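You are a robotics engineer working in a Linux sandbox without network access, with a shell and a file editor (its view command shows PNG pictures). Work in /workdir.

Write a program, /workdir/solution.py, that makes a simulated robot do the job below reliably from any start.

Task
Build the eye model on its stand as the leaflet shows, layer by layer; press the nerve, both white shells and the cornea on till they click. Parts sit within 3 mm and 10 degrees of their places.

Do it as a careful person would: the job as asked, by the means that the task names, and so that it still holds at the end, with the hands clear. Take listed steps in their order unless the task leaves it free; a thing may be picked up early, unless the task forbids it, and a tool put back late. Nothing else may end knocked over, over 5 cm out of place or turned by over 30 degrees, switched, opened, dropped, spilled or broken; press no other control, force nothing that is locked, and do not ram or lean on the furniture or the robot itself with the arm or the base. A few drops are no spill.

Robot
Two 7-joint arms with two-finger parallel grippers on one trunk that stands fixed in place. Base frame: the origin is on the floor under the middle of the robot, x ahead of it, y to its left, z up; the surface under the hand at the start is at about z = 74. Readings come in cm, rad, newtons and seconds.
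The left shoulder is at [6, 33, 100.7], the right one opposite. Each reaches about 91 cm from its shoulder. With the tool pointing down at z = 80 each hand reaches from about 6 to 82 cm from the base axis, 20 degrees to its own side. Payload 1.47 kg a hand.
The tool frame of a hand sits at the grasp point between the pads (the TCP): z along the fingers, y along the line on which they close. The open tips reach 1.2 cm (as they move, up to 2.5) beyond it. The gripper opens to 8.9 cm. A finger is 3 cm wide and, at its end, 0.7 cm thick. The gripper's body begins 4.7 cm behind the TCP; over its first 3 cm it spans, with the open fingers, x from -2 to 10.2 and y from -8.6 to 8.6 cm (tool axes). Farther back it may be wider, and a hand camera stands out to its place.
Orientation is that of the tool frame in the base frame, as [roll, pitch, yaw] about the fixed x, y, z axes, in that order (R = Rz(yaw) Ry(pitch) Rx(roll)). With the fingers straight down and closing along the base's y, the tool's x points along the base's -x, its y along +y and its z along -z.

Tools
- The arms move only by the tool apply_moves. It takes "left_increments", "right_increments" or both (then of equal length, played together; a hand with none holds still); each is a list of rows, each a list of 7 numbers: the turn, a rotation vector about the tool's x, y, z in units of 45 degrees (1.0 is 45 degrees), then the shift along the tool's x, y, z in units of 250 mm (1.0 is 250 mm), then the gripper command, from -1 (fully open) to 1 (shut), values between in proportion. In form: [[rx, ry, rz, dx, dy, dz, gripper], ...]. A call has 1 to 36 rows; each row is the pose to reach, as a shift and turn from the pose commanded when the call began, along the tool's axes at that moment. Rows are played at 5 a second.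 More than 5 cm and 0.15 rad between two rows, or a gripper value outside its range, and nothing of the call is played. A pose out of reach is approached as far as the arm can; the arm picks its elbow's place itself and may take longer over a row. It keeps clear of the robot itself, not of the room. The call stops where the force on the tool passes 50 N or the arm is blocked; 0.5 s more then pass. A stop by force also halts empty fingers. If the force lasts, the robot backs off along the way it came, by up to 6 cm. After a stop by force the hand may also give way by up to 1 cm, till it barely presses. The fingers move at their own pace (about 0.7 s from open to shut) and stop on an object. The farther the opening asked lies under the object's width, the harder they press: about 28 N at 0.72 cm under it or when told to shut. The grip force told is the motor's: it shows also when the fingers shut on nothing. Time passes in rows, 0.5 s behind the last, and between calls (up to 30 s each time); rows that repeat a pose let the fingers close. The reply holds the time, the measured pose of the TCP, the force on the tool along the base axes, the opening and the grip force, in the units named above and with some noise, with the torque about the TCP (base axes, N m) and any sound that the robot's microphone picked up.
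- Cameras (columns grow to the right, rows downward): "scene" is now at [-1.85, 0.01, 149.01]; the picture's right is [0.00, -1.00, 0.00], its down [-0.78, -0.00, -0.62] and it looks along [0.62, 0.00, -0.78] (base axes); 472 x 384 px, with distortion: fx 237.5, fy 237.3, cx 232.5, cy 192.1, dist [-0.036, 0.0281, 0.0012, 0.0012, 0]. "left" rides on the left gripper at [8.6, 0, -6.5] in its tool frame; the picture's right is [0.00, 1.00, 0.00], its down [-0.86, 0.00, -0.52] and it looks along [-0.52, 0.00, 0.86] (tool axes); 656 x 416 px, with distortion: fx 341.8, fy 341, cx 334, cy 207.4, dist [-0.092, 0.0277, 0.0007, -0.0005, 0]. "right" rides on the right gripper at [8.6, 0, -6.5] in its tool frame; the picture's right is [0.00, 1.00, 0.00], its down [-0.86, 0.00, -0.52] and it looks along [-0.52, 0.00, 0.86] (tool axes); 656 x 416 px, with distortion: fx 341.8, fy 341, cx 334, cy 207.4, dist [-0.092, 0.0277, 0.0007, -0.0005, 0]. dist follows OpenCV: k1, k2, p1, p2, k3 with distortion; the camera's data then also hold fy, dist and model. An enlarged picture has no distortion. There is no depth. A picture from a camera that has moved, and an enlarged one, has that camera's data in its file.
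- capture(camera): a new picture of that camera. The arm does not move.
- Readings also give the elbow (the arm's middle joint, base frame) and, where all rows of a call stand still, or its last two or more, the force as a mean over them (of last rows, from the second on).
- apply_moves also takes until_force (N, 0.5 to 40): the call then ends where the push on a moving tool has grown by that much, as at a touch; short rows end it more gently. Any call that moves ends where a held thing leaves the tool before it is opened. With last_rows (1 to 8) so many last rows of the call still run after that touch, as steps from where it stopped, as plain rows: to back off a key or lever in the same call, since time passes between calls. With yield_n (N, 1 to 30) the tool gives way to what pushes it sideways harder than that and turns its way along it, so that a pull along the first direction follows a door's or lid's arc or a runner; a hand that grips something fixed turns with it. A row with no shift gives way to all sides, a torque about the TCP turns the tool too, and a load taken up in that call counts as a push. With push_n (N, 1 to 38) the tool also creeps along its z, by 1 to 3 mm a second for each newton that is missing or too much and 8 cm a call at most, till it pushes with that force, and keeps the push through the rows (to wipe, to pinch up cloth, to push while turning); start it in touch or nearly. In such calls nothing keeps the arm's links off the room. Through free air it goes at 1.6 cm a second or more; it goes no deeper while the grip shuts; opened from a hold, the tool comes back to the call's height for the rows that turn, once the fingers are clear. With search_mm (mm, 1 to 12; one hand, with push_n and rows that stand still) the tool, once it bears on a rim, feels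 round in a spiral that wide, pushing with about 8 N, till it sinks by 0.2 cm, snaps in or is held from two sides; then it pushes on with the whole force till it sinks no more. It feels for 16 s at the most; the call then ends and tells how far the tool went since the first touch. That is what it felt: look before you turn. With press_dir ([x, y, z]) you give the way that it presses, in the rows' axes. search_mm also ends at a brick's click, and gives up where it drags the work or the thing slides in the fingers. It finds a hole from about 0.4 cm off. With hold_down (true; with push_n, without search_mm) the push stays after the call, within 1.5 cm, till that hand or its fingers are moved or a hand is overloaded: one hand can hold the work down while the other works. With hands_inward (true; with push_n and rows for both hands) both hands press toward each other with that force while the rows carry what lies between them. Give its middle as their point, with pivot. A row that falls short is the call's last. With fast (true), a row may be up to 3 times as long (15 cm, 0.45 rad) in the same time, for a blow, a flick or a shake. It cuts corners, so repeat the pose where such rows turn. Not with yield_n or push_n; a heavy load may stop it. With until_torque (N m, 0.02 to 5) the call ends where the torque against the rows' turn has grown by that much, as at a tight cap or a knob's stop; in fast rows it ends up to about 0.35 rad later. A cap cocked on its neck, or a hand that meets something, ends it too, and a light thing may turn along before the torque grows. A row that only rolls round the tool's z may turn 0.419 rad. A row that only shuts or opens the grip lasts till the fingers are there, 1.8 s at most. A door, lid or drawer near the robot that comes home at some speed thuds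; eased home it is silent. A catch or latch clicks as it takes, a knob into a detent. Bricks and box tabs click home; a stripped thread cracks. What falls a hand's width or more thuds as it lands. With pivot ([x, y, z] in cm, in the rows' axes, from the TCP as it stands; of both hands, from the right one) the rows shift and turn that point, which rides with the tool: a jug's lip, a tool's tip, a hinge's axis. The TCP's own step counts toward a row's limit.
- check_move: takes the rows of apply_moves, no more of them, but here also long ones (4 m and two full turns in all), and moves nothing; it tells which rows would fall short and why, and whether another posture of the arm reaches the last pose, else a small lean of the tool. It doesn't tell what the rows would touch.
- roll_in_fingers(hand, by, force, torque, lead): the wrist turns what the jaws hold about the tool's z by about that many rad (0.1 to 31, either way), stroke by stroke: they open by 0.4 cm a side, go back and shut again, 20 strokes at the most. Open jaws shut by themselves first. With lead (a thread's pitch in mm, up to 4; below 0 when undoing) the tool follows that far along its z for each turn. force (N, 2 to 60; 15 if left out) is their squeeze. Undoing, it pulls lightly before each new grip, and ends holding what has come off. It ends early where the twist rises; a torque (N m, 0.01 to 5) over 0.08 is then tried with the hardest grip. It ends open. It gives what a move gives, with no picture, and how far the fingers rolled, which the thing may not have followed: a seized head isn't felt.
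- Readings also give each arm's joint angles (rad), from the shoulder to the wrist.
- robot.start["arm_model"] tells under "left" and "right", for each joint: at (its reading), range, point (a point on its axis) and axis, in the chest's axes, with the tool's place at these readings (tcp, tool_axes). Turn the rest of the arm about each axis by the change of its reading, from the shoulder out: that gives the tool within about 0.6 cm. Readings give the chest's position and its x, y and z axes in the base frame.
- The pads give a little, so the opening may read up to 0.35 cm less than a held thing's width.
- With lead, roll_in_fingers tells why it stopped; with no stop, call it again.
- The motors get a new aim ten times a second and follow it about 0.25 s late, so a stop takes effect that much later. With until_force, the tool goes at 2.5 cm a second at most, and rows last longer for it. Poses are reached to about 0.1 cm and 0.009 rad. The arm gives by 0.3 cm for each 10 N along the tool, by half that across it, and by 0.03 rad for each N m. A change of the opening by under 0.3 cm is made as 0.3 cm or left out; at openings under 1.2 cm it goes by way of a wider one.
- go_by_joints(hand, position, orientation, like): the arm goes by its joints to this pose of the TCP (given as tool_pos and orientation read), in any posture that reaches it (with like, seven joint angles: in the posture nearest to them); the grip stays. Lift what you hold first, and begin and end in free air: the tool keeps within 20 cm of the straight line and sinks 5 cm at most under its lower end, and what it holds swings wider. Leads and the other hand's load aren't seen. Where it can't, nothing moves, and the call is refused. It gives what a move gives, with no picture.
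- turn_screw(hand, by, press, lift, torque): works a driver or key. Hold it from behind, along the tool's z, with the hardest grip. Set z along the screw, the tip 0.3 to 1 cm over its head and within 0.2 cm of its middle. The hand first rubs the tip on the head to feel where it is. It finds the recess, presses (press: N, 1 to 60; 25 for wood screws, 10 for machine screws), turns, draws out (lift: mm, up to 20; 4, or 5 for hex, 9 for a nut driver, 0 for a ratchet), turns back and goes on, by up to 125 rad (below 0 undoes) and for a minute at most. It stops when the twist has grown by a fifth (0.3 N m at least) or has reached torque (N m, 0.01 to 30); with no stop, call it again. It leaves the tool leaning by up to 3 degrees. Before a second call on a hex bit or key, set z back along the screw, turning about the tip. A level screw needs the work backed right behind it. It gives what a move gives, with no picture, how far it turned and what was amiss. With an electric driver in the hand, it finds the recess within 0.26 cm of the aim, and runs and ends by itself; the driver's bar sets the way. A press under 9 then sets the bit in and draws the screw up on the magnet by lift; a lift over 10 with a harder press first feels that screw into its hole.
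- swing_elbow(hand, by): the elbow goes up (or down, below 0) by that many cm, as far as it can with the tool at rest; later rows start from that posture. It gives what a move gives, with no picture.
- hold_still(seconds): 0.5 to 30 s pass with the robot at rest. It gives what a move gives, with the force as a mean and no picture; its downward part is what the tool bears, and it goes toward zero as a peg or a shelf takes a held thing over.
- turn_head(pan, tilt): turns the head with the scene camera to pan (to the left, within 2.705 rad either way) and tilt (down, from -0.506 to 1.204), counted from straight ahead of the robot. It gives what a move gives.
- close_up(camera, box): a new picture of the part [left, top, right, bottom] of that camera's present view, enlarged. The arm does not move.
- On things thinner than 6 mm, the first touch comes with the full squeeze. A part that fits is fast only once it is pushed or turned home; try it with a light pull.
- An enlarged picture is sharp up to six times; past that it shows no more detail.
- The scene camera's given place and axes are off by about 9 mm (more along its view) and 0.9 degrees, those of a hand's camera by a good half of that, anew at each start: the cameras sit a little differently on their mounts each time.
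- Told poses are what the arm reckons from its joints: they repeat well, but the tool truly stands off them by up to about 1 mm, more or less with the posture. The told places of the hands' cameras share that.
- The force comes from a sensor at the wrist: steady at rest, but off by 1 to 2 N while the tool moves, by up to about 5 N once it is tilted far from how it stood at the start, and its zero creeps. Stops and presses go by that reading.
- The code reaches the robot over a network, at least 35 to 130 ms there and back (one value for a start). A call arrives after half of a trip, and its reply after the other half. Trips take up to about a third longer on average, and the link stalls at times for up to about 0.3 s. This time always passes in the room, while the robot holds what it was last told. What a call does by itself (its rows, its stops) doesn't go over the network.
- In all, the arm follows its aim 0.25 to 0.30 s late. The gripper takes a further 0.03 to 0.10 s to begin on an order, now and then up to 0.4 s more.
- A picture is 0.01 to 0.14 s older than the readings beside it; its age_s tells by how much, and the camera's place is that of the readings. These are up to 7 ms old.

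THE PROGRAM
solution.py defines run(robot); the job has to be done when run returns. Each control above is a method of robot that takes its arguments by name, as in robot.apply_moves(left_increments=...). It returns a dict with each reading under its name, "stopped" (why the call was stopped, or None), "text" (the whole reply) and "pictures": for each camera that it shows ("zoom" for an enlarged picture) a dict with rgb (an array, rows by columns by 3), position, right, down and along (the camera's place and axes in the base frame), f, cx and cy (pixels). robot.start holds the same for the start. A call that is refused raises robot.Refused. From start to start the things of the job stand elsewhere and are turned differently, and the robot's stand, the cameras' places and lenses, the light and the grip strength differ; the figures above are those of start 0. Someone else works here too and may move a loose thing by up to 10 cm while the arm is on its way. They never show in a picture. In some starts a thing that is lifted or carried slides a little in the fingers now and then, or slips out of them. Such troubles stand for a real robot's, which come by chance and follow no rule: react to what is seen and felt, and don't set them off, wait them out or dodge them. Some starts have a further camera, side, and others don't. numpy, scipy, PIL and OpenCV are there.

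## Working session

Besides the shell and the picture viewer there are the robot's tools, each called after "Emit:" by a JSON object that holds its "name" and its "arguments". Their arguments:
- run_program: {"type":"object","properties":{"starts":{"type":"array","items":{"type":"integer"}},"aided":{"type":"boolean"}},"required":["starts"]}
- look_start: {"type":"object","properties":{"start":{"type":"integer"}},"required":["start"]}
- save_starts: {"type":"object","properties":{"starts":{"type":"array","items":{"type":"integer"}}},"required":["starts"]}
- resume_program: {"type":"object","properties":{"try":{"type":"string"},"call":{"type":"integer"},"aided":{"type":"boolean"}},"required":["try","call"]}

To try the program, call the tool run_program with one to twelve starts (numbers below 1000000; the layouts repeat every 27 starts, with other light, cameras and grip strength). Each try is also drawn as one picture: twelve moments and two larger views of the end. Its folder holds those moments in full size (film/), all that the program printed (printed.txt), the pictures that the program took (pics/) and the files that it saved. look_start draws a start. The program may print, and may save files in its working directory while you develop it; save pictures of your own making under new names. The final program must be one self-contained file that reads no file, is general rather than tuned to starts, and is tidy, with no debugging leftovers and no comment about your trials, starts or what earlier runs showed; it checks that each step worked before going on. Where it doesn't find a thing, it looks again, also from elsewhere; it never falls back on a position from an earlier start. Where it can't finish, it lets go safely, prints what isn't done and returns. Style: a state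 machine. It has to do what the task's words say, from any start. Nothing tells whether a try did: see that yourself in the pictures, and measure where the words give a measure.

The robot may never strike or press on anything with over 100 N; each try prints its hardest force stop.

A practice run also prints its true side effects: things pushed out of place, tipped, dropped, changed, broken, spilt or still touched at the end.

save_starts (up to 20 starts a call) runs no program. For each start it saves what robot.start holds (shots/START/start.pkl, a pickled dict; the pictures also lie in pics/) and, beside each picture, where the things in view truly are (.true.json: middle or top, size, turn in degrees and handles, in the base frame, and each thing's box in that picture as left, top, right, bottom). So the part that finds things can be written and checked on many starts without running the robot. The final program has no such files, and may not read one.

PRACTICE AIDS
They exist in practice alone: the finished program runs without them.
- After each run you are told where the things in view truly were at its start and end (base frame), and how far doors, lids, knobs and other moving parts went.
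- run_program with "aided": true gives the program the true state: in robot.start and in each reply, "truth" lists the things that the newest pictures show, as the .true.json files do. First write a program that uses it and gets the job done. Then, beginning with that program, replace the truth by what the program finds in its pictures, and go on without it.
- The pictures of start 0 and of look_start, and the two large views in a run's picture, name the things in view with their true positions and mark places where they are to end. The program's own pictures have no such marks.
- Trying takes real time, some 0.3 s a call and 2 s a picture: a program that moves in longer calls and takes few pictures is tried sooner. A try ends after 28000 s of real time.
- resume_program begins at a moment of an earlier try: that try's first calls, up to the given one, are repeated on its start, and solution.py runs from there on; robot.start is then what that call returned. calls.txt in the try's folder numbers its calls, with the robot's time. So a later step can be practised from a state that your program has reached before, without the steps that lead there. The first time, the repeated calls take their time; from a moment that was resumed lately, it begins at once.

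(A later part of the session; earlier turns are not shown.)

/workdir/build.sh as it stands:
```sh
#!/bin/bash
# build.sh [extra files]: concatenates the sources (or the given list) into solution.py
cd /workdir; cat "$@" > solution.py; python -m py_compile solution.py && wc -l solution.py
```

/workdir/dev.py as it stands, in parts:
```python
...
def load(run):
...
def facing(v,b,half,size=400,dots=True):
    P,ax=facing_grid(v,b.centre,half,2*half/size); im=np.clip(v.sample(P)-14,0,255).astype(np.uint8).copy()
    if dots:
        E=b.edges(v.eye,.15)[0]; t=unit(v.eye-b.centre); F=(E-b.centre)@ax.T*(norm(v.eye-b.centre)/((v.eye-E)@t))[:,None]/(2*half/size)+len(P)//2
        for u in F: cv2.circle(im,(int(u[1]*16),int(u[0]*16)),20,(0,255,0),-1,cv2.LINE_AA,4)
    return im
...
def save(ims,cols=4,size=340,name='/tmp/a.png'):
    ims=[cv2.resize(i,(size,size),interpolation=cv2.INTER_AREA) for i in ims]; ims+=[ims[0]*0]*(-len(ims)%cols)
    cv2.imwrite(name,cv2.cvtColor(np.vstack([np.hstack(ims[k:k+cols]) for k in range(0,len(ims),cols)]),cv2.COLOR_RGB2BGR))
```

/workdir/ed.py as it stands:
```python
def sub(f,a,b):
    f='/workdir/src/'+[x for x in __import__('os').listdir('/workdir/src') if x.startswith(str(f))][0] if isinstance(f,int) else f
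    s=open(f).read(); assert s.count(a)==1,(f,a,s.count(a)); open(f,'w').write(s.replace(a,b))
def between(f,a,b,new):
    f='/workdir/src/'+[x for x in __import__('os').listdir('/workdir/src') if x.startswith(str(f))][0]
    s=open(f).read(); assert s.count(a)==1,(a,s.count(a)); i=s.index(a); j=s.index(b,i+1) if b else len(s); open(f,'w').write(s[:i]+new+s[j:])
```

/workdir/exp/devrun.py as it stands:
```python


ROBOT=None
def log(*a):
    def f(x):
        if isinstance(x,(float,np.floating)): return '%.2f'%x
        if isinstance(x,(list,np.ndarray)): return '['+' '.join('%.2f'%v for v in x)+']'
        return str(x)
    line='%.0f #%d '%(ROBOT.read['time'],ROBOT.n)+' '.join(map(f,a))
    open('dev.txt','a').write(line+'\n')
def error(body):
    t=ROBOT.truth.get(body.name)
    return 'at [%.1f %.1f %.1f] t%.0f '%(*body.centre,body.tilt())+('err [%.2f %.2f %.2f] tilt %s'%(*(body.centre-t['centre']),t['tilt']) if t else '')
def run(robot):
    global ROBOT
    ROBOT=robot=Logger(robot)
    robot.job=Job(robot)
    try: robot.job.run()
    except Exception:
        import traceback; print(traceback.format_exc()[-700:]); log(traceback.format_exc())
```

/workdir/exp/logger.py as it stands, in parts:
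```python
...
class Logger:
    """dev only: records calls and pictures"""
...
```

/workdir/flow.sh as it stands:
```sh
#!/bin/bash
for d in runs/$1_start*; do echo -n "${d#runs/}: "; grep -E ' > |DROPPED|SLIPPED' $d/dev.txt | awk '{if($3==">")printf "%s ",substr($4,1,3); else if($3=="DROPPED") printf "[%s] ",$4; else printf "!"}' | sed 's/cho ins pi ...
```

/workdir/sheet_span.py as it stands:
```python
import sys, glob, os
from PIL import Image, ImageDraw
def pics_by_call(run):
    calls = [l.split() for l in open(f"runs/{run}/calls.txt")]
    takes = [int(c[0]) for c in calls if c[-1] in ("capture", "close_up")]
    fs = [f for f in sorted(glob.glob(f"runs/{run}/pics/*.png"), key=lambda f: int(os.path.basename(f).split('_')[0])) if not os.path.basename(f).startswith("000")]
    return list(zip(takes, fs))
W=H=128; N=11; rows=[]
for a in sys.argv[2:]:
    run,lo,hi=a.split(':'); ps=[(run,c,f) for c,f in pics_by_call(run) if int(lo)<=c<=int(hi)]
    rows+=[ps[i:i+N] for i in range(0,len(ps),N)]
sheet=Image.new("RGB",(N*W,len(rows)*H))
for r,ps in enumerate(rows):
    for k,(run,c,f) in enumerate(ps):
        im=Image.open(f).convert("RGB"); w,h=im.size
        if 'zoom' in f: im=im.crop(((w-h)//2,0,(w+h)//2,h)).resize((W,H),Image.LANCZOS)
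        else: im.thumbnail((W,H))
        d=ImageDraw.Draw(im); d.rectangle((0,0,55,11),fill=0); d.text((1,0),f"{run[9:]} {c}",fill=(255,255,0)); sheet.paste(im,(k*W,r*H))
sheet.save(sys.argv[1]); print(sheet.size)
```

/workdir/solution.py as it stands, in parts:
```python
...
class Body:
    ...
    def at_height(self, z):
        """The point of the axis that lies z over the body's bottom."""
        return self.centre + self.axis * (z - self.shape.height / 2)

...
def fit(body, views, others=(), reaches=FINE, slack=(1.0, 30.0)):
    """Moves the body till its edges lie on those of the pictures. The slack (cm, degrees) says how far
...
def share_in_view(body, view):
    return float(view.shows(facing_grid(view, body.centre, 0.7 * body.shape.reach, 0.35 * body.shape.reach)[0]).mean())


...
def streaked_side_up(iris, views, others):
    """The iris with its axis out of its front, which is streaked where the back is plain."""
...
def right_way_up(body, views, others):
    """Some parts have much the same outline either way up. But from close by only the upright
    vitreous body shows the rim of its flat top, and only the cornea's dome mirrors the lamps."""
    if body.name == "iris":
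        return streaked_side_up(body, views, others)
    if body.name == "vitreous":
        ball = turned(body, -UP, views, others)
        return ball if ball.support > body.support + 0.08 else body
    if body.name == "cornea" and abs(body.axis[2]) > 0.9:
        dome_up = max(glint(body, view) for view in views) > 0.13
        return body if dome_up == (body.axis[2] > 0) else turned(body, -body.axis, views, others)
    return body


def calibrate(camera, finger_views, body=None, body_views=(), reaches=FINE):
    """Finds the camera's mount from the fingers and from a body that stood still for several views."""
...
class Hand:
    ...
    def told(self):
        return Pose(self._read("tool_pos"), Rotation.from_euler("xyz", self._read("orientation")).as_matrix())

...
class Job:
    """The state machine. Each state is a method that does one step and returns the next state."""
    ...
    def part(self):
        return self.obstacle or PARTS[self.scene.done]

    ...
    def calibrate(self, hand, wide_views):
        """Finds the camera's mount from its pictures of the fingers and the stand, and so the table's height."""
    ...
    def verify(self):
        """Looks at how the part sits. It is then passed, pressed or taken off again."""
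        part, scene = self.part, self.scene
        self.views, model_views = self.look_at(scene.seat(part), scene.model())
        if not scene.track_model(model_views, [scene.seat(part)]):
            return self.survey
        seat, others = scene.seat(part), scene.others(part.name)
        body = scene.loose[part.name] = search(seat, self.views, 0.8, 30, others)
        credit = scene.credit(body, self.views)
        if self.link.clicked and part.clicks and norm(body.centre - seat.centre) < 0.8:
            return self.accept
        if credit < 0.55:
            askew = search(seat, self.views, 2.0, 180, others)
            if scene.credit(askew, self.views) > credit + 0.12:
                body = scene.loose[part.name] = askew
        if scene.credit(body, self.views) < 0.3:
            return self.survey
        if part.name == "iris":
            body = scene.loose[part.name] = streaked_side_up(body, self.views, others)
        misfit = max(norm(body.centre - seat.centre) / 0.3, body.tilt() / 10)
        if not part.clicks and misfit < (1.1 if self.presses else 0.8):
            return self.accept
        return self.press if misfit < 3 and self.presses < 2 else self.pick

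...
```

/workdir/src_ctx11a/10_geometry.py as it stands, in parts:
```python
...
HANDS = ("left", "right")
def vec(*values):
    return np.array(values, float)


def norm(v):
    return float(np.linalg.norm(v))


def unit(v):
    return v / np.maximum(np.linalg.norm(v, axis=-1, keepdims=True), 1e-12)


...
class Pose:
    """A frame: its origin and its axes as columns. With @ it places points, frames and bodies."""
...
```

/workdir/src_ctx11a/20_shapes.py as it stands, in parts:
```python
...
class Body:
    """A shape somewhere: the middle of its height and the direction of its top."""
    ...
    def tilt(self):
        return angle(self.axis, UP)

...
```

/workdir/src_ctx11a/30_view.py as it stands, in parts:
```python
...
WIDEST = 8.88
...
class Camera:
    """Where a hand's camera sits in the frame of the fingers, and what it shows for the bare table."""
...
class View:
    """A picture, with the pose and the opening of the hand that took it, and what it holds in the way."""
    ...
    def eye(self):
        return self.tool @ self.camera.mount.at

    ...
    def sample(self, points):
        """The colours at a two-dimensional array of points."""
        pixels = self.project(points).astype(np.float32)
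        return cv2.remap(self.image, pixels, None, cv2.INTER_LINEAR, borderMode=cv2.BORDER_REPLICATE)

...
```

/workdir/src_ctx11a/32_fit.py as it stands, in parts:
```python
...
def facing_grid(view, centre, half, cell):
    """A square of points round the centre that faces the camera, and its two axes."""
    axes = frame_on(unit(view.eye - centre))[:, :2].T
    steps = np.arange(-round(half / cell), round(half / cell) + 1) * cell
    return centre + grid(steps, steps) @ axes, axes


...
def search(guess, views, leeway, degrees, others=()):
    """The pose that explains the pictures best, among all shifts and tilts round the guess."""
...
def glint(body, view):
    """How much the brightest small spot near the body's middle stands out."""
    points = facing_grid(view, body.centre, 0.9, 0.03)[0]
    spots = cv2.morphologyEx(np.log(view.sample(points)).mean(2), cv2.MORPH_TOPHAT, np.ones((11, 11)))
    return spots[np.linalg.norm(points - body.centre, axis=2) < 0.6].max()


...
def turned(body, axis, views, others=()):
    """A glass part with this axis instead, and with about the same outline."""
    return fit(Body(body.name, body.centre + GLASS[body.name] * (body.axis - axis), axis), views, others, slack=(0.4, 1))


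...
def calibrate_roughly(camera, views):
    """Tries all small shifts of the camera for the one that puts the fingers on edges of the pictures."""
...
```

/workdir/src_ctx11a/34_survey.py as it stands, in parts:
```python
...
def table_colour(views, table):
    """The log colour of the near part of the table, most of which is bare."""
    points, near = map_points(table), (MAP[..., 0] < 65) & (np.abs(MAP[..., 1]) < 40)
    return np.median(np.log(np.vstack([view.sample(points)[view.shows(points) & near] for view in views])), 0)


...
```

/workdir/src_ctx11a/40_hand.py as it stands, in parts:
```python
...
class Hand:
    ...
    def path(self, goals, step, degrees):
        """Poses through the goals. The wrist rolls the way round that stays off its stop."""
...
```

```bash
cd /workdir && sed -n '/^def fit(/,/^def turned/p' src/32_fit.py | head -120
```

```text
def fit(body, views, others=(), reaches=FINE, slack=(1.0, 30.0)):
    """Moves the body till its edges lie on those of the pictures. The slack (cm, degrees) says how far
    the first guess may be off. The result tells how much of its edges was found (support, 0 to 1)."""
    guess, drifts = body, np.zeros((len(views), 3))
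    unsure = [0.0001 * norm(view.eye - body.centre) ** 2 if len(views) > 1 else 1e-4 for view in views]
    prior = 1 / np.repeat([slack[0], np.radians(slack[1]), *unsure], 3) ** 2
    for reach in reaches:
        normal = np.diag(prior)
        wish = prior * np.concatenate([guess.centre - body.centre, np.cross(body.axis, guess.axis), -drifts.ravel()])
        found = []
        for k, view in enumerate(views):
            points, tangents, tinted = seen_edges(body, view, others)
            if len(points) < 8:
                continue
            across, miss, clearness = view.find_edges(points + drifts[k], tangents, tinted, reach)
            noise = max(0.02, 0.4 * view.pixel_at(body.centre))
            slopes = np.zeros((len(points), len(prior)))
            slopes[:, :6] = np.hstack([across, np.cross(points - body.centre, across)])
            slopes[:, 6 + 3 * k:9 + 3 * k] = across
            weighted = slopes.T * clearness / (1 + (miss / max(reach / 4, noise)) ** 2) / (2 * noise) ** 2
            normal += weighted @ slopes
            wish += weighted @ miss
            found.append(clearness * np.exp(-0.5 * (miss / (1.5 * noise)) ** 2))
        step = np.linalg.solve(normal, wish)
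        body = Body(body.name, body.centre + step[:3], rotation(step[3:6]) @ body.axis)
        drifts += step[6:].reshape(-1, 3)
    found = np.concatenate(found or [[0.0]])
    body.support, body.merit = float(found.mean()), float((found - 0.3).sum())
    return body


def share_in_view(body, view):
    return float(view.shows(facing_grid(view, body.centre, 0.7 * body.shape.reach, 0.35 * body.shape.reach)[0]).mean())


def facing_grid(view, centre, half, cell):
    """A square of points round the centre that faces the camera, and its two axes."""
    axes = frame_on(unit(view.eye - centre))[:, :2].T
    steps = np.arange(-round(half / cell), round(half / cell) + 1) * cell
    return centre + grid(steps, steps) @ axes, axes


class Patch:
    """A piece of a picture round a point, turned to face the camera, in which a shape is searched."""

    TURNS = 24

    def __init__(self, view, name, near, leeway):
        shape = SHAPES[name]
        self.name, self.near, self.eye, self.templates = name, near, view.eye, {}
        self.towards, self.cell = unit(view.eye - near), 0.045 + shape.radius / 70
        points, self.axes = facing_grid(view, near, shape.reach * 1.25 + leeway + 0.2, self.cell)
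        image = cv2.resize(view.sample(cv2.resize(points, None, fx=2, fy=2)), points.shape[:2], interpolation=cv2.INTER_AREA)
        maps = np.where(view.shows(points), self._edge_maps(np.log(image), name in GLASS) - 0.3, 0)
        self.span, self.middle = int(leeway / self.cell), len(points) // 2
        self.windows = sliding_window_view(maps.astype(np.float32), (2 * self.span + 1,) * 2, axis=(1, 2))

    def _edge_maps(self, image, with_tint):
        """For each direction, how near each pixel is to an edge across it; then the same for tint that ends there."""
        rows, columns = np.gradient(cv2.GaussianBlur(image, (0, 0), 0.7), axis=(0, 1))
        turns = np.arange(self.TURNS) * 2 * np.pi / self.TURNS
        slopes = [(rows * np.cos(a) + columns * np.sin(a), columns * np.cos(a) - rows * np.sin(a)) for a in turns]
        rises = [np.linalg.norm(across, axis=2) - 1.3 * np.linalg.norm(along, axis=2)
                 for across, along in slopes[:self.TURNS // 2]] * 2
        if with_tint:
            rises += [-across @ GLASS_TINT - 1.3 * np.abs(along @ GLASS_TINT) for across, along in slopes]
        rises = np.maximum(rises, 0).astype(np.float32) ** 2
        return np.array([cv2.GaussianBlur(rise / (rise + 0.04 ** 2), (0, 0), 0.7) for rise in rises])

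    def _template(self, polar):
        if polar not in self.templates:
            axis = self.towards * np.cos(np.radians(polar)) + self.axes[0] * np.sin(np.radians(polar))
            points, tangents, tinted = Body(self.name, self.near, axis).edges(self.eye, 2.5 * self.cell)
            nearness = norm(self.eye - self.near) / ((self.eye - points) @ self.towards)
            self.templates[polar] = ((points - self.near) @ self.axes.T @ (1, 1j) * nearness / self.cell,
                                     np.angle(np.cross(tangents, points - self.eye) @ self.axes.T @ (1, 1j)), tinted)
        return self.templates[polar]

    def match(self, axis):
        """The best score of the shape with this axis, and a point on the ray through its middle."""
        spots, normals, tinted = self._template(3 * round(angle(axis, self.towards) / 3))
        spin = np.angle(self.axes @ axis @ (1, 1j))
        spots = spots * np.exp(1j * spin) + (self.middle - self.span + 0.5) * (1 + 1j)
        kinds = np.round((normals + spin) * self.TURNS / (2 * np.pi)).astype(int) % self.TURNS + self.TURNS * tinted
        score = self.windows[kinds, spots.real.astype(int), spots.imag.astype(int)].sum(0)
        best = np.unravel_index(score.argmax(), score.shape)
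        return score[best], self.near + (np.array(best) - self.span) * self.cell @ self.axes


def directions_near(axis, degrees, step=9.0):
    axes, found = frame_on(axis), []
    for polar in np.radians(np.arange(0, degrees + 0.1, step)):
        spins = np.linspace(0, 2 * np.pi, int(360 / step * np.sin(polar)) + 2)[:-1]
        found += [axes @ vec(np.sin(polar) * np.cos(a), np.sin(polar) * np.sin(a), np.cos(polar)) for a in spins]
    return found


def search(guess, views, leeway, degrees, others=()):
    """The pose that explains the pictures best, among all shifts and tilts round the guess."""
    views = [view for view in views if share_in_view(guess, view) > (0.35 if len(views) > 1 else 0.05)]
    patches = [Patch(view, guess.name, guess.centre, leeway) for view in views]

    def ranked(axes):
        results = []
        for axis in axes:
            normal, wish, total = np.eye(3) * 0.005, guess.centre * 0.005, 0
            for patch in patches:
                score, point = patch.match(axis)
                ray = unit(point - patch.eye)
                off_ray = np.eye(3) - np.outer(ray, ray)
                normal, wish, total = normal + off_ray, wish + off_ray @ point, total + score
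            results.append((total, Body(guess.name, np.linalg.solve(normal, wish), axis)))
        return [body for _, body in sorted(results, key=lambda result: -result[0])]

    def best_fit(starts):
        fits = [fit(body, views, others, (0.15, 0.15, 0.12, 0.1, 0.08), (0.4, 8 if degrees else 0.1)) for body in starts]
        return max(fits, key=lambda body: body.merit - abs(body.merit) * angle(body.axis, guess.axis) / (4 * degrees + 9))

    tilted = []
    for body in ranked(directions_near(guess.axis, min(degrees, 90) if guess.name in REVERSIBLE else degrees)):
```

```bash
cd /workdir && sed -n '165,191p' src/32_fit.py; cat > t49.py <<'EOF'
from dev import *
import json,os
from PIL import Image
from sheet_span import pics_by_call
EOF
cat > offl.py <<'EOF'
from dev import *
import json,os
from PIL import Image
def pics_by_call(run):
    calls = [l.split() for l in open(f"runs/{run}/calls.txt")]
    takes = [int(c[0]) for c in calls if c[-1] in ("capture", "close_up")]
    fs = [f for f in sorted(glob.glob(f"runs/{run}/pics/*.png"), key=lambda f: int(os.path.basename(f).split('_')[0])) if not os.path.basename(f).startswith("000")]
    return dict(zip(takes, fs))
def view_of(f,cam,opening=WIDEST):
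    d=json.load(open(f[:-4]+'.json')); d['rgb']=np.array(Image.open(f).convert('RGB')); v=View(d,cam,opening); v.rgb=d['rgb']; return v
def cams_of(run,P):
    cams={h:Camera() for h in HANDS}
    for h in HANDS:
        vs=[view_of(f,cams[h]) for c,f in P.items() if c<20 and f.endswith(h+'.png')]
        calibrate_roughly(cams[h],vs); cams[h].white=table_colour(vs,74.0)
    return cams
def middle(vs):
    A=np.zeros((3,3)); b=np.zeros(3)
    for v in vs:
        r=unit((v.tool@v.camera.mount).axes@vec(*((v.size/2-v.middle)/v.focal),1)); M=np.eye(3)-np.outer(r,r); A+=M; b+=M@v.eye
    return np.linalg.solve(A,b)
EOF
cat > t49.py <<'EOF'
from offl import *
run='042_start2018'; P=pics_by_call(run); cams=cams_of(run,P); ims=[]
for a,b,h in ((465,468,'right'),(508,512,'right'),(525,529,'right'),(583,587,'right'),(612,616,'right'),(677,681,'right'),(707,711,'right'),(740,743,'right'),(799,802,'right'),(832,836,'right')):
    best=None
    for h in HANDS:
        vs=[view_of(P[c],cams[h]) for c in (a,b)]
        body=search(Body('cornea',middle(vs)),vs,1.5,180)
        if best is None or body.merit>best[0].merit: best=body,vs,h
    body,vs,h=best
    t=turned(body,-body.axis,vs)
    print(a,h,body.centre,body.axis,'sup %.2f turned %.2f'%(body.support,t.support),'glint',[round(float(glint(body,v)),3) for v in vs])
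    ims+=[facing(v,body,2.0,300,False) for v in vs]
save(ims,cols=7,size=220)
EOF
python t49.py
```

```text
        best.axis = -best.axis
    if best.name == "vitreous" and all((view.eye - best.centre) @ best.axis < 2 for view in views):
        # With its flat top out of sight it is a plain ball: either it lies on that top, or it is held as before.
        best = turned(best, -UP if degrees == 180 else guess.axis, views, others)
    return best


def glint(body, view):
    """How much the brightest small spot near the body's middle stands out."""
    points = facing_grid(view, body.centre, 0.9, 0.03)[0]
    spots = cv2.morphologyEx(np.log(view.sample(points)).mean(2), cv2.MORPH_TOPHAT, np.ones((11, 11)))
    return spots[np.linalg.norm(points - body.centre, axis=2) < 0.6].max()


def streaked_side_up(iris, views, others):
    """The iris with its axis out of its front, which is streaked where the back is plain."""
    view = max(views, key=lambda one: abs(unit(one.eye - iris.centre) @ iris.axis) * share_seen(iris, one, others))
    face = iris.axis * np.sign((view.eye - iris.centre) @ iris.axis)
    spins = np.arange(0.7, 1.2, 0.06)[:, None] * np.exp(2j * np.pi * np.arange(120) / 120)
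    points = np.dstack([spins.real, spins.imag, np.full(spins.shape, iris.shape.height / 2)]) @ frame_on(face).T
    shade = np.log(view.sample(iris.centre + points)).mean((0, 2))
    streaked = np.median(np.abs(2 * shade - np.roll(shade, 3) - np.roll(shade, -3))) > 0.045
    iris = copy.copy(iris)
    iris.axis = face if streaked else -face
    return iris


465 right [ 55.17 -23.13  75.55] [-0. -0.  1.] sup 0.89 turned 0.87 glint [0.699, 0.775]
508 right [75.72 -8.84 75.24] [-0.62  0.07  0.78] sup 0.78 turned 0.80 glint [0.209, 0.151]
525 right [75.83 -8.92 75.18] [-0.54 -0.08  0.84] sup 0.89 turned 0.88 glint [0.076, 0.156]
583 right [52.69 -2.52 85.99] [-0.04 -0.21  0.98] sup 0.65 turned 0.68 glint [0.035, 0.007]
612 right [52.68 -2.55 85.96] [-0.03 -0.2   0.98] sup 0.66 turned 0.69 glint [0.041, 0.01]
677 left [52.5  -2.76 86.77] [-0.07 -0.46  0.88] sup 0.60 turned 0.57 glint [0.055, 0.191]
707 right [52.74 -2.45 86.01] [-0.09 -0.45  0.89] sup 0.57 turned 0.63 glint [0.057, 0.165]
740 left [42.3   4.04 74.99] [0.01 0.   1.  ] sup 0.81 turned 0.80 glint [0.03, 0.041]
799 left [40.41  1.66 74.67] [ 0. -0.  1.] sup 0.85 turned 0.84 glint [0.39, 0.522]
832 left [52.83 -2.63 85.75] [0.02 0.   1.  ] sup 0.65 turned 0.63 glint [0.36, 0.519]
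```

View /tmp/a.png

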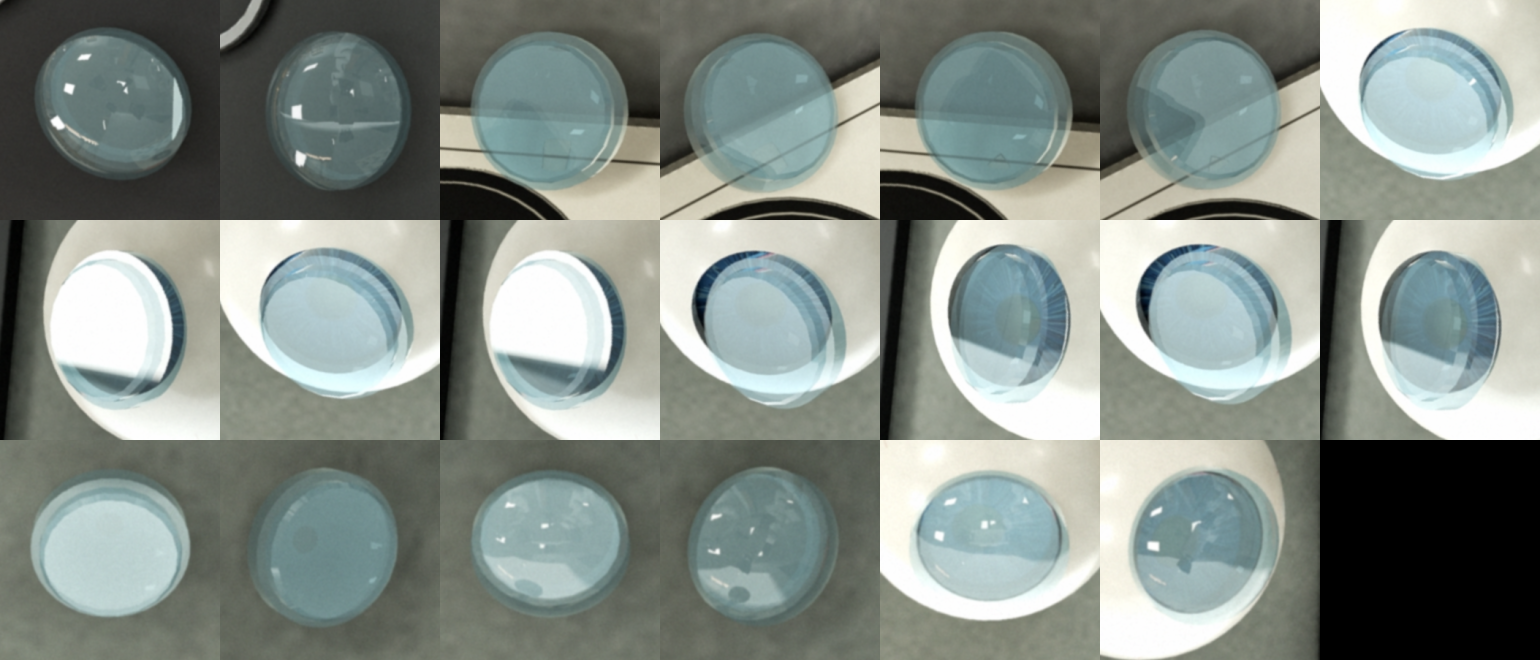

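```bash
cd /workdir && ls -d runs/*/pics | tr '\n' ' '; nproc; cat > t50.py <<'EOF'
from offl import *
from multiprocessing import Pool
def work(run):
    P=pics_by_call(run); out=[]
    try: cams=cams_of(run,P)
    except Exception as e: return out
    last=max(P)
    pairs=[(a,b) for a in P for b in (a+3,a+4) if b in P and 'zoom' in P[a] and 'zoom' in P[b] and a-1 not in P and a>(last-75 if '2018' not in run else 460) and (b==a+3 or a+1 in P or '2018' in run)]
    for a,b in pairs:
        best=None
        for h in HANDS:
            vs=[view_of(P[c],cams[h]) for c in (a,b)]
            m=middle(vs)
            if not 73<m[2]<88: continue
            try: body=search(Body('cornea',m),vs,1.5,180 if m[2]<80 else 30)
            except Exception: continue
            if best is None or body.merit>best[0].merit: best=body,vs,h
        if best and best[0].support>0.5 and (best[0].centre[2]<77 or best[0].centre[2]>85.5):
            body,vs,h=best
            for v in vs: v.maps={}
            out.append((run,a,body.centre,body.axis,body.support,[(P[c],(cams[h].mount.at,cams[h].mount.axes)) for c in (a,b)]))
    return out
runs=sorted(os.path.basename(d) for d in glob.glob('runs/04[02]_start*')+glob.glob('runs/02[45]_start*') if os.path.isdir(d+'/pics') and len(os.listdir(d+'/pics'))>50)
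with Pool(8) as p: R=sum(p.map(work,runs),[])
pickle.dump(R,open('cornea.pkl','wb')); print(len(runs),len(R))
EOF
OMP_NUM_THREADS=1 OPENBLAS_NUM_THREADS=1 python t50.py; cat > t51.py <<'EOF'
from offl import *
R=pickle.load(open('cornea.pkl','rb'))
def views(r):
    vs=[]
    for f,m in r[5]:
        c=Camera(); c.mount=Pose(*m); vs.append(view_of(f,c))
    return vs
if __name__=='__main__':
  for r in R:
    b=Body('cornea',r[2],r[3]); vs=views(r)
    print(r[0][9:],r[1],'z%.1f t%.0f s%.2f'%(b.centre[2],b.tilt(),r[4]),*['%.2f'%glint(b,v) for v in vs],end=' | ')
EOF
python t51.py
```

```text
runs/030_start1013/pics runs/030_start1017/pics runs/030_start1018/pics runs/030_start1020/pics runs/031_start1018/pics runs/032_start1018/pics runs/033_start1013/pics runs/033_start1017/pics runs/033_start1020/pics runs/033_start1021/pics runs/034_start1013/pics runs/034_start1020/pics runs/034_start1022/pics runs/034_start1023/pics runs/035_start1013/pics runs/035_start1022/pics runs/035_start1023/pics runs/036_start1013/pics runs/036_start1022/pics runs/036_start1023/pics runs/037_start1018/pics runs/037_start1020/pics runs/037_start1023/pics runs/038_start1018/pics runs/039_start1023/pics runs/040_start2000/pics runs/040_start2001/pics runs/040_start2002/pics runs/040_start2003/pics runs/040_start2004/pics runs/040_start2005/pics runs/040_start2006/pics runs/040_start2007/pics runs/040_start2008/pics runs/040_start2009/pics runs/040_start2010/pics runs/040_start2011/pics runs/041_start2000/pics runs/042_start2012/pics runs/042_start2013/pics runs/042_start2014/pics runs/042_start2015/pics runs/042_start2016/pics runs/042_start2017/pics runs/042_start2018/pics runs/042_start2019/pics runs/042_start2020/pics runs/042_start2021/pics runs/042_start2022/pics runs/042_start2023/pics 2
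24 59
2000 504 z75.4 t0 s0.88 0.56 0.66 | 2000 549 z85.7 t0 s0.83 0.48 0.35 | 2001 458 z75.5 t1 s0.89 0.36 0.32 | 2001 502 z85.7 t0 s0.79 0.40 0.26 | 2002 424 z75.7 t8 s0.81 0.46 0.43 | 2002 469 z85.7 t0 s0.76 0.26 0.35 | 2003 444 z75.5 t1 s0.80 0.46 0.43 | 2003 487 z85.7 t1 s0.69 0.27 0.44 | 2004 493 z75.5 t0 s0.89 0.36 0.47 | 2004 536 z85.7 t0 s0.70 0.36 0.51 | 2005 459 z75.6 t1 s0.89 0.36 0.47 | 2005 506 z85.9 t1 s0.64 0.23 0.24 | 2006 462 z75.4 t1 s0.89 0.36 0.67 | 2006 508 z85.6 t1 s0.72 0.31 0.28 | 2007 488 z75.6 t1 s0.86 0.61 0.58 | 2007 534 z85.8 t6 s0.68 0.34 0.39 | 2008 438 z75.7 t0 s0.87 0.40 0.50 | 2008 481 z85.9 t0 s0.79 0.42 0.33 | 2009 439 z85.7 t7 s0.76 0.53 0.76 | 2009 450 z75.3 t35 s0.77 0.42 0.44 | 2009 496 z85.7 t1 s0.84 0.51 0.61 | 2010 446 z75.8 t1 s0.83 0.64 0.85 | 2010 491 z85.8 t1 s0.62 0.20 0.46 | 2011 448 z75.6 t0 s0.88 0.56 0.62 | 2011 494 z85.7 t0 s0.86 0.46 0.39 | 2012 447 z75.5 t1 s0.87 0.43 0.39 | 2012 492 z85.6 t1 s0.81 0.35 0.28 | 2013 444 z75.5 t2 s0.84 0.29 0.61 | 2014 450 z75.5 t1 s0.87 0.73 0.75 | 2014 496 z85.7 t0 s0.79 0.62 0.64 | 2015 422 z75.8 t7 s0.84 0.35 0.40 | 2015 467 z85.8 t1 s0.79 0.32 0.29 | 2016 422 z75.6 t1 s0.80 0.51 0.51 | 2016 466 z85.8 t0 s0.79 0.43 0.27 | 2017 491 z75.5 t1 s0.86 0.63 0.63 | 2017 538 z85.7 t0 s0.83 0.45 0.38 | 2018 465 z75.5 t0 s0.89 0.70 0.78 | 2018 468 z75.5 t0 s0.90 0.77 0.77 | 2018 508 z75.2 t38 s0.78 0.21 0.15 | 2018 525 z75.2 t33 s0.89 0.08 0.16 | 2018 583 z86.0 t12 s0.65 0.03 0.01 | 2018 612 z86.0 t12 s0.66 0.04 0.01 | 2018 677 z86.0 t25 s0.65 0.06 0.15 | 2018 707 z86.1 t26 s0.65 0.06 0.17 | 2018 740 z75.0 t0 s0.81 0.03 0.04 | 2018 743 z75.1 t1 s0.74 0.04 0.13 | 2018 799 z74.7 t0 s0.85 0.39 0.52 | 2018 802 z74.7 t0 s0.84 0.51 0.46 | 2018 832 z85.8 t1 s0.65 0.36 0.52 | 2019 420 z75.2 t31 s0.83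 0.23 0.53 | 2019 465 z85.7 t0 s0.79 0.45 0.35 | 2020 443 z75.6 t1 s0.84 0.56 0.38 | 2020 488 z85.8 t1 s0.78 0.23 0.42 | 2021 457 z75.4 t38 s0.80 0.42 0.19 | 2021 514 z85.8 t0 s0.84 0.44 0.42 | 2022 562 z75.5 t1 s0.88 0.35 0.41 | 2022 607 z85.7 t0 s0.72 0.29 0.28 | 2023 468 z75.6 t1 s0.81 0.57 0.62 | 2023 513 z85.8 t6 s0.59 0.34 0.39 | 
```

```bash
cd /workdir && cat > t52.py <<'EOF'
from t51 import *
def spots(body,view,k):
    points = facing_grid(view, body.centre, 1.3, 0.03)[0]
    im=np.log(view.sample(points)).mean(2)
    return cv2.morphologyEx(im, cv2.MORPH_TOPHAT, np.ones((k, k))), np.linalg.norm(points - body.centre, axis=2)
down=lambda r: r[0].endswith('2018') and 500<r[1]<790
data=[(r,Body('cornea',r[2],r[3]),views(r)) for r in R]
for k in (7,11):
  S=[[spots(b,v,k) for v in vs] for r,b,vs in data]
  for rad in (.6,.8,1.0):
    for name,f in (('max',np.max),('p99',lambda x:np.percentile(x,99))):
      for cn,comb in (('max',max),('mean',np.mean)):
        val=np.array([comb([f(s[d<rad]) for s,d in ss]) for ss in S]); dn=np.array([down(r) for r in R]); on=np.array([r[2][2]>80 for r in R])
        print(k,rad,name,cn,'up loose min %.3f  up model min %.3f  down max %.3f'%(val[~dn&~on].min(),val[~dn&on].min(),val[dn].max()),' ratio %.2f %.2f'%(val[~dn&~on].min()/val[dn].max(),val[~dn&on].min()/val[dn&on].max()))
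EOF
python t52.py
```

```text
7 0.6 max max up loose min 0.322  up model min 0.237  down max 0.202  ratio 1.60 1.58
7 0.6 max mean up loose min 0.287  up model min 0.230  down max 0.170  ratio 1.69 2.31
7 0.6 p99 max up loose min 0.133  up model min 0.130  down max 0.116  ratio 1.15 1.12
7 0.6 p99 mean up loose min 0.125  up model min 0.103  down max 0.078  ratio 1.61 1.32
7 0.8 max max up loose min 0.322  up model min 0.253  down max 0.255  ratio 1.26 1.43
7 0.8 max mean up loose min 0.309  up model min 0.238  down max 0.194  ratio 1.59 1.90
7 0.8 p99 max up loose min 0.150  up model min 0.136  down max 0.142  ratio 1.06 0.96
7 0.8 p99 mean up loose min 0.138  up model min 0.113  down max 0.089  ratio 1.55 1.28
7 1.0 max max up loose min 0.326  up model min 0.304  down max 0.473  ratio 0.69 0.96
7 1.0 max mean up loose min 0.325  up model min 0.264  down max 0.347  ratio 0.94 1.21
7 1.0 p99 max up loose min 0.178  up model min 0.193  down max 0.227  ratio 0.79 1.17
7 1.0 p99 mean up loose min 0.160  up model min 0.180  down max 0.167  ratio 0.96 1.77
11 0.6 max max up loose min 0.363  up model min 0.237  down max 0.209  ratio 1.74 1.38
11 0.6 max mean up loose min 0.301  up model min 0.236  down max 0.180  ratio 1.68 2.01
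11 0.6 p99 max up loose min 0.169  up model min 0.138  down max 0.143  ratio 1.19 0.97
11 0.6 p99 mean up loose min 0.148  up model min 0.111  down max 0.097  ratio 1.52 1.14
11 0.8 max max up loose min 0.363  up model min 0.309  down max 0.275  ratio 1.32 1.12
11 0.8 max mean up loose min 0.342  up model min 0.272  down max 0.257  ratio 1.33 1.06
11 0.8 p99 max up loose min 0.250  up model min 0.149  down max 0.186  ratio 1.35 0.80
11 0.8 p99 mean up loose min 0.196  up model min 0.138  down max 0.173  ratio 1.13 0.80
11 1.0 max max up loose min 0.393  up model min 0.309  down max 0.519  ratio 0.76 0.60
11 1.0 max mean up loose min 0.362  up model min 0.272  down max 0.417  ratio 0.87 0.65
11 1.0 p99 max up loose min 0.222  up model min 0.248  down max 0.381  ratio 0.58 0.65
11 1.0 p99 mean up loose min 0.204  up model min 0.231  down max 0.318  ratio 0.64 0.73
```

```bash
cd /workdir && python - <<'EOF'
from ed import *
sub(32,'''abs(body.axis[2]) > 0.9:
        dome_up = max(glint(body, view) for view in views) > 0.13''','''abs(body.axis[2]) > 0.72:
        dome_up = max(glint(body, view) for view in views) > 0.18''')
sub(60,'''        if part.name == "iris":
            body = scene.loose[part.name] = streaked_side_up(body, self.views, others)
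''','''        if part.name in ("iris", "cornea"):
            body = scene.loose[part.name] = right_way_up(body, self.views, others)
''')
EOF
sed -n 478,492p runs/042_start2018/calls.txt | tr '\n' ';'; echo; sed -n 547,560p runs/042_start2018/calls.txt | tr '\n' ';'; echo
cat > t53.py <<'EOF'
from offl import *
run='042_start2018'; P=pics_by_call(run); cams=cams_of(run,P); out={}
for h,cs in (('right',(21,24,25)),('left',(31,34,35))):
    assert P[cs[2]].endswith(h+'.png')
    cam=cams[h]; wide=[view_of(f,cam) for c,f in P.items() if c<20 and f.endswith(h+'.png')]
    vs=[view_of(P[c],cam) for c in cs[:2]]; st=search(Body('stand',(52.7,-2.6,75.2)),vs,1.5,0)
    vs+=[v for v in wide if share_in_view(st,v)>.9 and fit(st,[v]).support>.5]
    st=calibrate(cam,[*wide,view_of(P[cs[2]],cam)],Body('stand',st.centre),vs)
    out[h]=(cam.mount.at.tolist(),cam.mount.axes.tolist(),np.array(cam.white).tolist()); print(st.centre)
open('exp/fresh.py','w').write('''

MOUNTS=%r
def run(robot):
    global ROBOT
    ROBOT=robot=Logger(robot)
    job=robot.job=Job(robot)
    for h in job.hands:
        a,x,w=MOUNTS[h.side]; h.camera.mount=Pose(a,x); h.camera.white=np.array(w,np.float32); h.camera.calibrated=True
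    job.scene.done=9; job.scene.foot=vec(*%r); job.scene.table=job.scene.foot[2]
    job.hand=min(job.hands,key=lambda h:abs(h.told.at[1])); job.begin=job.survey
    try: job.run()
    except Exception:
        import traceback; print(traceback.format_exc()[-700:])
'''%(out,st.at_height(0).tolist()))
EOF
python t53.py; ./build.sh src/*.py exp/logger.py exp/devrun.py exp/fresh.py
```

```text
478 536.9 s check_move;479 537.3 s check_move;480 539.5 s apply_moves;481 540.7 s apply_moves;482 540.8 s check_move;483 542.2 s apply_moves;484 542.3 s close_up;485 542.4 s close_up;486 542.5 s check_move;487 544.8 s apply_moves;488 544.9 s close_up;489 545.0 s close_up;490 548.2 s check_move;491 550.9 s apply_moves;492 550.9 s capture;
547 645.2 s close_up;548 646.5 s apply_moves;549 648.7 s apply_moves;550 650.2 s apply_moves;551 651.5 s apply_moves;552 652.7 s apply_moves;553 654.0 s apply_moves;554 655.2 s apply_moves;555 656.5 s apply_moves;556 658.1 s apply_moves;557 659.4 s apply_moves;558 659.6 s check_move;559 660.8 s apply_moves;560 660.9 s close_up;
2004 solution.pyTraceback (most recent call last):
  File "/workdir/t53.py", line 4, in <module>
    assert P[cs[2]].endswith(h+'.png')
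           ~~~~~~~~~~~~~~~~~^^^^^^^^^^
AssertionError
cat: exp/fresh.py: No such file or directory
```

```bash
cd /workdir && sed -i "s/(('right',(21,24,25)),('left',(31,34,35)))/(('left',(21,24,25)),('right',(31,34,35)))/" t53.py && python t53.py && ./build.sh src/*.py exp/logger.py exp/devrun.py exp/fresh.py
```

```text
[52.8  -2.67 75.17]
[52.67 -2.64 75.22]
2018 solution.py
```

Emit:
{"name": "resume_program", "arguments": {"try": "042_start2018", "call": 489, "aided": true}}

```text
start 2018: the program ran to its end; ended at 562 s after 16 calls; force stops 0; side effects: none; picture: runs/043_start2018/film.png
truly, at the start (base frame, cm): model stand middle [52.7, -2.6, 75.2], turned 114.0 degrees; choroid cup middle [61.7, 11.8, 76.2], turned -90.0 degrees; retina cup middle [64.5, -19.0, 76.2], turned -97.0 degrees; vitreous body middle [58.5, -18.2, 76.2], turned -97.0 degrees; model lens middle [52.9, -17.5, 76.0], turned -97.0 degrees; ciliary ring middle [49.7, 24.7, 75.3], turned -46.0 degrees; iris disc middle [55.7, 11.8, 75.8], turned -90.0 degrees; optic nerve middle [42.3, 20.8, 74.8], turned -62.0 degrees; back sclera shell middle [65.9, 19.4, 76.5], turned -162.0 degrees; front sclera shell middle [62.4, -27.5, 76.1], turned -97.0 degrees; cornea middle [55.3, -23.1, 75.5], turned -80.0 degrees; left model board middle [56.7, 16.3, 74.9], turned -90.0 degrees; right model board middle [58.4, -22.7, 74.8], turned -97.0 degrees; orange t-shirt middle [55.2, 43.7, 76.8], its own corners (two of the hem, then the upper outer ends) [[48.9, 45.5, 74.2], [51.7, 36.8, 74.2], [54.8, 34.1, 74.1], [50.8, 51.9, 74.1]], the middle of its top edge [65.1, 41.6, 74.2], 20% lying open
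truly, at the end (base frame, cm): model stand middle [52.7, -2.6, 75.2], turned 114.0 degrees; model lens middle [52.7, -2.6, 84.0], turned -77.0 degrees; ciliary ring middle [52.7, -2.6, 84.2], turned -111.0 degrees; iris disc middle [52.7, -2.6, 84.7], turned -98.0 degrees; back sclera shell middle [52.7, -2.6, 81.1], turned 178.0 degrees; front sclera shell middle [52.7, -2.6, 84.1], turned -63.0 degrees; cornea middle [76.1, -8.9, 75.0], turned 106.0 degrees; orange t-shirt middle [55.2, 43.7, 76.8], its own corners (two of the hem, then the upper outer ends) [[48.9, 45.5, 74.2], [51.7, 36.8, 74.2], [54.8, 34.1, 74.1], [50.8, 51.9, 74.1]], the middle of its top edge [65.1, 41.6, 74.2], 20% lying open; right model board middle [58.4, -22.7, 74.8], turned -97.0 degrees; left model board middle [56.7, 16.3, 74.9], turned -90.0 degrees
poses, 4)):
                                            ~~~~~~~~~~~~~~~~^^^^^^^^^^
  File "solution.py", line 1266, in cheapest_first
    heapq.heappush(heap, (cost + extra_cost(options[k][1]), k, True))
                                 ~~~~~~~~~~^^^^^^^^^^^^^^^
  File "solution.py", line 1290, in extra_cost
    hidden = 0 if scene.is_on_model(body) else 1 - share_seen(body, hand.outlook(pose), scene.others(body.name))
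                                                                    ~~~~~~~~~~~~^^^^^^
  File "solution.py", line 1059, in outlook
    view = View(self.start["pictures"][self.side], self.camera, self.opening)
                ~~~~~~~~~~~~~~~~~~~~~~^^^^^^^^^^^
KeyError: 'right'
```

Emit:
{"name": "resume_program", "arguments": {"try": "042_start2018", "call": 583, "aided": true}}

```text
start 2018: the program ran to its end; ended at 727 s after 18 calls; force stops 0; side effects: none; picture: runs/044_start2018/film.png
truly, at the start (base frame, cm): model stand middle [52.7, -2.6, 75.2], turned 114.0 degrees; choroid cup middle [61.7, 11.8, 76.2], turned -90.0 degrees; retina cup middle [64.5, -19.0, 76.2], turned -97.0 degrees; vitreous body middle [58.5, -18.2, 76.2], turned -97.0 degrees; model lens middle [52.9, -17.5, 76.0], turned -97.0 degrees; ciliary ring middle [49.7, 24.7, 75.3], turned -46.0 degrees; iris disc middle [55.7, 11.8, 75.8], turned -90.0 degrees; optic nerve middle [42.3, 20.8, 74.8], turned -62.0 degrees; back sclera shell middle [65.9, 19.4, 76.5], turned -162.0 degrees; front sclera shell middle [62.4, -27.5, 76.1], turned -97.0 degrees; cornea middle [55.3, -23.1, 75.5], turned -80.0 degrees; left model board middle [56.7, 16.3, 74.9], turned -90.0 degrees; right model board middle [58.4, -22.7, 74.8], turned -97.0 degrees; orange t-shirt middle [55.2, 43.7, 76.8], its own corners (two of the hem, then the upper outer ends) [[48.9, 45.5, 74.2], [51.7, 36.8, 74.2], [54.8, 34.1, 74.1], [50.8, 51.9, 74.1]], the middle of its top edge [65.1, 41.6, 74.2], 20% lying open
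truly, at the end (base frame, cm): model stand middle [52.7, -2.6, 75.2], turned 114.0 degrees; model lens middle [52.7, -2.7, 84.0], turned -78.0 degrees; ciliary ring middle [52.7, -2.7, 84.2], turned -112.0 degrees; iris disc middle [52.6, -2.7, 84.7], turned -99.0 degrees; back sclera shell middle [52.7, -2.6, 81.1], turned 178.0 degrees; front sclera shell middle [52.7, -2.6, 84.1], turned -63.0 degrees; cornea middle [52.8, -2.2, 85.8], turned 103.0 degrees; left model board middle [56.7, 16.3, 74.9], turned -90.0 degrees; orange t-shirt middle [55.2, 43.7, 76.8], its own corners (two of the hem, then the upper outer ends) [[48.9, 45.5, 74.2], [51.7, 36.8, 74.2], [54.8, 34.1, 74.1], [50.8, 51.9, 74.1]], the middle of its top edge [65.1, 41.6, 74.2], 20% lying open; right model board middle [58.4, -22.7, 74.8], turned -97.0 degrees; eye model leaflet middle [85.2, 2.8, 87.3], turned -81.0 degrees
t recent call last):
  File "solution.py", line 2016, in run
    try: job.run()
         ~~~~~~~^^
  File "solution.py", line 1519, in run
    state = state()
  File "solution.py", line 1725, in inspect
    self.views, = self.look_at(guess)
                  ~~~~~~~~~~~~^^^^^^^
  File "solution.py", line 1605, in look_at
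    rounds.append([self.hand.zoom(body, 1.8) for body in bodies])
                   ~~~~~~~~~~~~~~^^^^^^^^^^^
  File "solution.py", line 1065, in zoom
    wide = self.outlook(self.pose)
  File "solution.py", line 1059, in outlook
    view = View(self.start["pictures"][self.side], self.camera, self.opening)
                ~~~~~~~~~~~~~~~~~~~~~~^^^^^^^^^^^
KeyError: 'right'
```

```bash
cd /workdir && ./flow.sh 043; ./flow.sh 044; for r in 043 044; do echo == $r; grep -E 'inspect cornea|verify cornea|put down|STUCK|SLIP|pressed|seated| shut |found cornea' runs/${r}_start2018/dev.txt | cut -c1-150; done
```

```text
043_start2018: sur rev cho ins 
044_start2018: sur rev cho ins 
== 043
562 #16 found cornea 0.35 at [76.1 -8.9 75.1] t13 err [-0.02 0.02 0.15] tilt 143
== 044
704 #16 found cornea 0.54 at [52.8 -2.6 85.9] t29 err [0.00 -0.37 0.12] tilt 158
```

```bash
cd /workdir && python - <<'EOF'
s=open('exp/fresh.py').read()
s=s.replace("    job=robot.job=Job(robot)\n","    robot.start=dict(robot.start,pictures={h:robot.r.capture(camera=h)['pictures'][h] for h in HANDS})\n    job=robot.job=Job(robot)\n")
open('exp/fresh.py','w').write(s)
EOF
./build.sh src/*.py exp/logger.py exp/devrun.py exp/fresh.py
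```

```text
2019 solution.py
```

Emit:
{"name": "resume_program", "arguments": {"try": "042_start2018", "call": 489, "aided": true}}

```text
start 2018: the program ran to its end; ended at 995 s after 334 calls; force stops 1, the hardest at 50 N; side effects: none; picture: runs/045_start2018/film.png
truly, at the start (base frame, cm): model stand middle [52.7, -2.6, 75.2], turned 114.0 degrees; choroid cup middle [61.7, 11.8, 76.2], turned -90.0 degrees; retina cup middle [64.5, -19.0, 76.2], turned -97.0 degrees; vitreous body middle [58.5, -18.2, 76.2], turned -97.0 degrees; model lens middle [52.9, -17.5, 76.0], turned -97.0 degrees; ciliary ring middle [49.7, 24.7, 75.3], turned -46.0 degrees; iris disc middle [55.7, 11.8, 75.8], turned -90.0 degrees; optic nerve middle [42.3, 20.8, 74.8], turned -62.0 degrees; back sclera shell middle [65.9, 19.4, 76.5], turned -162.0 degrees; front sclera shell middle [62.4, -27.5, 76.1], turned -97.0 degrees; cornea middle [55.3, -23.1, 75.5], turned -80.0 degrees; left model board middle [56.7, 16.3, 74.9], turned -90.0 degrees; right model board middle [58.4, -22.7, 74.8], turned -97.0 degrees; orange t-shirt middle [55.2, 43.7, 76.8], its own corners (two of the hem, then the upper outer ends) [[48.9, 45.5, 74.2], [51.7, 36.8, 74.2], [54.8, 34.1, 74.1], [50.8, 51.9, 74.1]], the middle of its top edge [65.1, 41.6, 74.2], 20% lying open
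truly, at the end (base frame, cm): model stand middle [52.7, -2.6, 75.2], turned 114.0 degrees; model lens middle [52.7, -2.7, 84.0], turned -75.0 degrees; ciliary ring middle [52.7, -2.7, 84.2], turned -109.0 degrees; iris disc middle [52.6, -2.7, 84.7], turned -97.0 degrees; back sclera shell middle [52.7, -2.6, 81.1], turned 178.0 degrees; front sclera shell middle [52.7, -2.6, 84.1], turned -63.0 degrees; cornea middle [52.7, -2.6, 85.8], turned -110.0 degrees; orange t-shirt middle [55.2, 43.7, 76.8], its own corners (two of the hem, then the upper outer ends) [[48.9, 45.5, 74.2], [51.7, 36.8, 74.2], [54.8, 34.1, 74.1], [50.8, 51.9, 74.1]], the middle of its top edge [65.1, 41.6, 74.2], 20% lying open; right model board middle [58.4, -22.7, 74.8], turned -97.0 degrees; left model board middle [56.7, 16.3, 74.9], turned -90.0 degrees
The eye model is built.
```

Emit:
{"name": "resume_program", "arguments": {"try": "042_start2018", "call": 583, "aided": true}}

```text
start 2018: the program ran to its end; ended at 900 s after 171 calls; force stops 0; side effects: none; picture: runs/046_start2018/film.png
truly, at the start (base frame, cm): model stand middle [52.7, -2.6, 75.2], turned 114.0 degrees; choroid cup middle [61.7, 11.8, 76.2], turned -90.0 degrees; retina cup middle [64.5, -19.0, 76.2], turned -97.0 degrees; vitreous body middle [58.5, -18.2, 76.2], turned -97.0 degrees; model lens middle [52.9, -17.5, 76.0], turned -97.0 degrees; ciliary ring middle [49.7, 24.7, 75.3], turned -46.0 degrees; iris disc middle [55.7, 11.8, 75.8], turned -90.0 degrees; optic nerve middle [42.3, 20.8, 74.8], turned -62.0 degrees; back sclera shell middle [65.9, 19.4, 76.5], turned -162.0 degrees; front sclera shell middle [62.4, -27.5, 76.1], turned -97.0 degrees; cornea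 middle [55.3, -23.1, 75.5], turned -80.0 degrees; left model board middle [56.7, 16.3, 74.9], turned -90.0 degrees; right model board middle [58.4, -22.7, 74.8], turned -97.0 degrees; orange t-shirt middle [55.2, 43.7, 76.8], its own corners (two of the hem, then the upper outer ends) [[48.9, 45.5, 74.2], [51.7, 36.8, 74.2], [54.8, 34.1, 74.1], [50.8, 51.9, 74.1]], the middle of its top edge [65.1, 41.6, 74.2], 20% lying open
truly, at the end (base frame, cm): model stand middle [52.7, -2.6, 75.2], turned 114.0 degrees; model lens middle [52.7, -2.7, 84.0], turned -78.0 degrees; ciliary ring middle [52.7, -2.7, 84.2], turned -112.0 degrees; iris disc middle [52.7, -2.7, 84.7], turned -98.0 degrees; back sclera shell middle [52.7, -2.6, 81.1], turned 178.0 degrees; front sclera shell middle [52.7, -2.6, 84.1], turned -63.0 degrees; cornea middle [52.7, -2.6, 85.8], turned 89.0 degrees; orange t-shirt middle [55.2, 43.7, 76.8], its own corners (two of the hem, then the upper outer ends) [[48.9, 45.5, 74.2], [51.7, 36.8, 74.2], [54.8, 34.1, 74.1], [50.8, 51.9, 74.1]], the middle of its top edge [65.1, 41.6, 74.2], 20% lying open; right model board middle [58.4, -22.7, 74.8], turned -97.0 degrees; left model board middle [56.7, 16.3, 74.9], turned -90.0 degrees
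The eye model is built.
```

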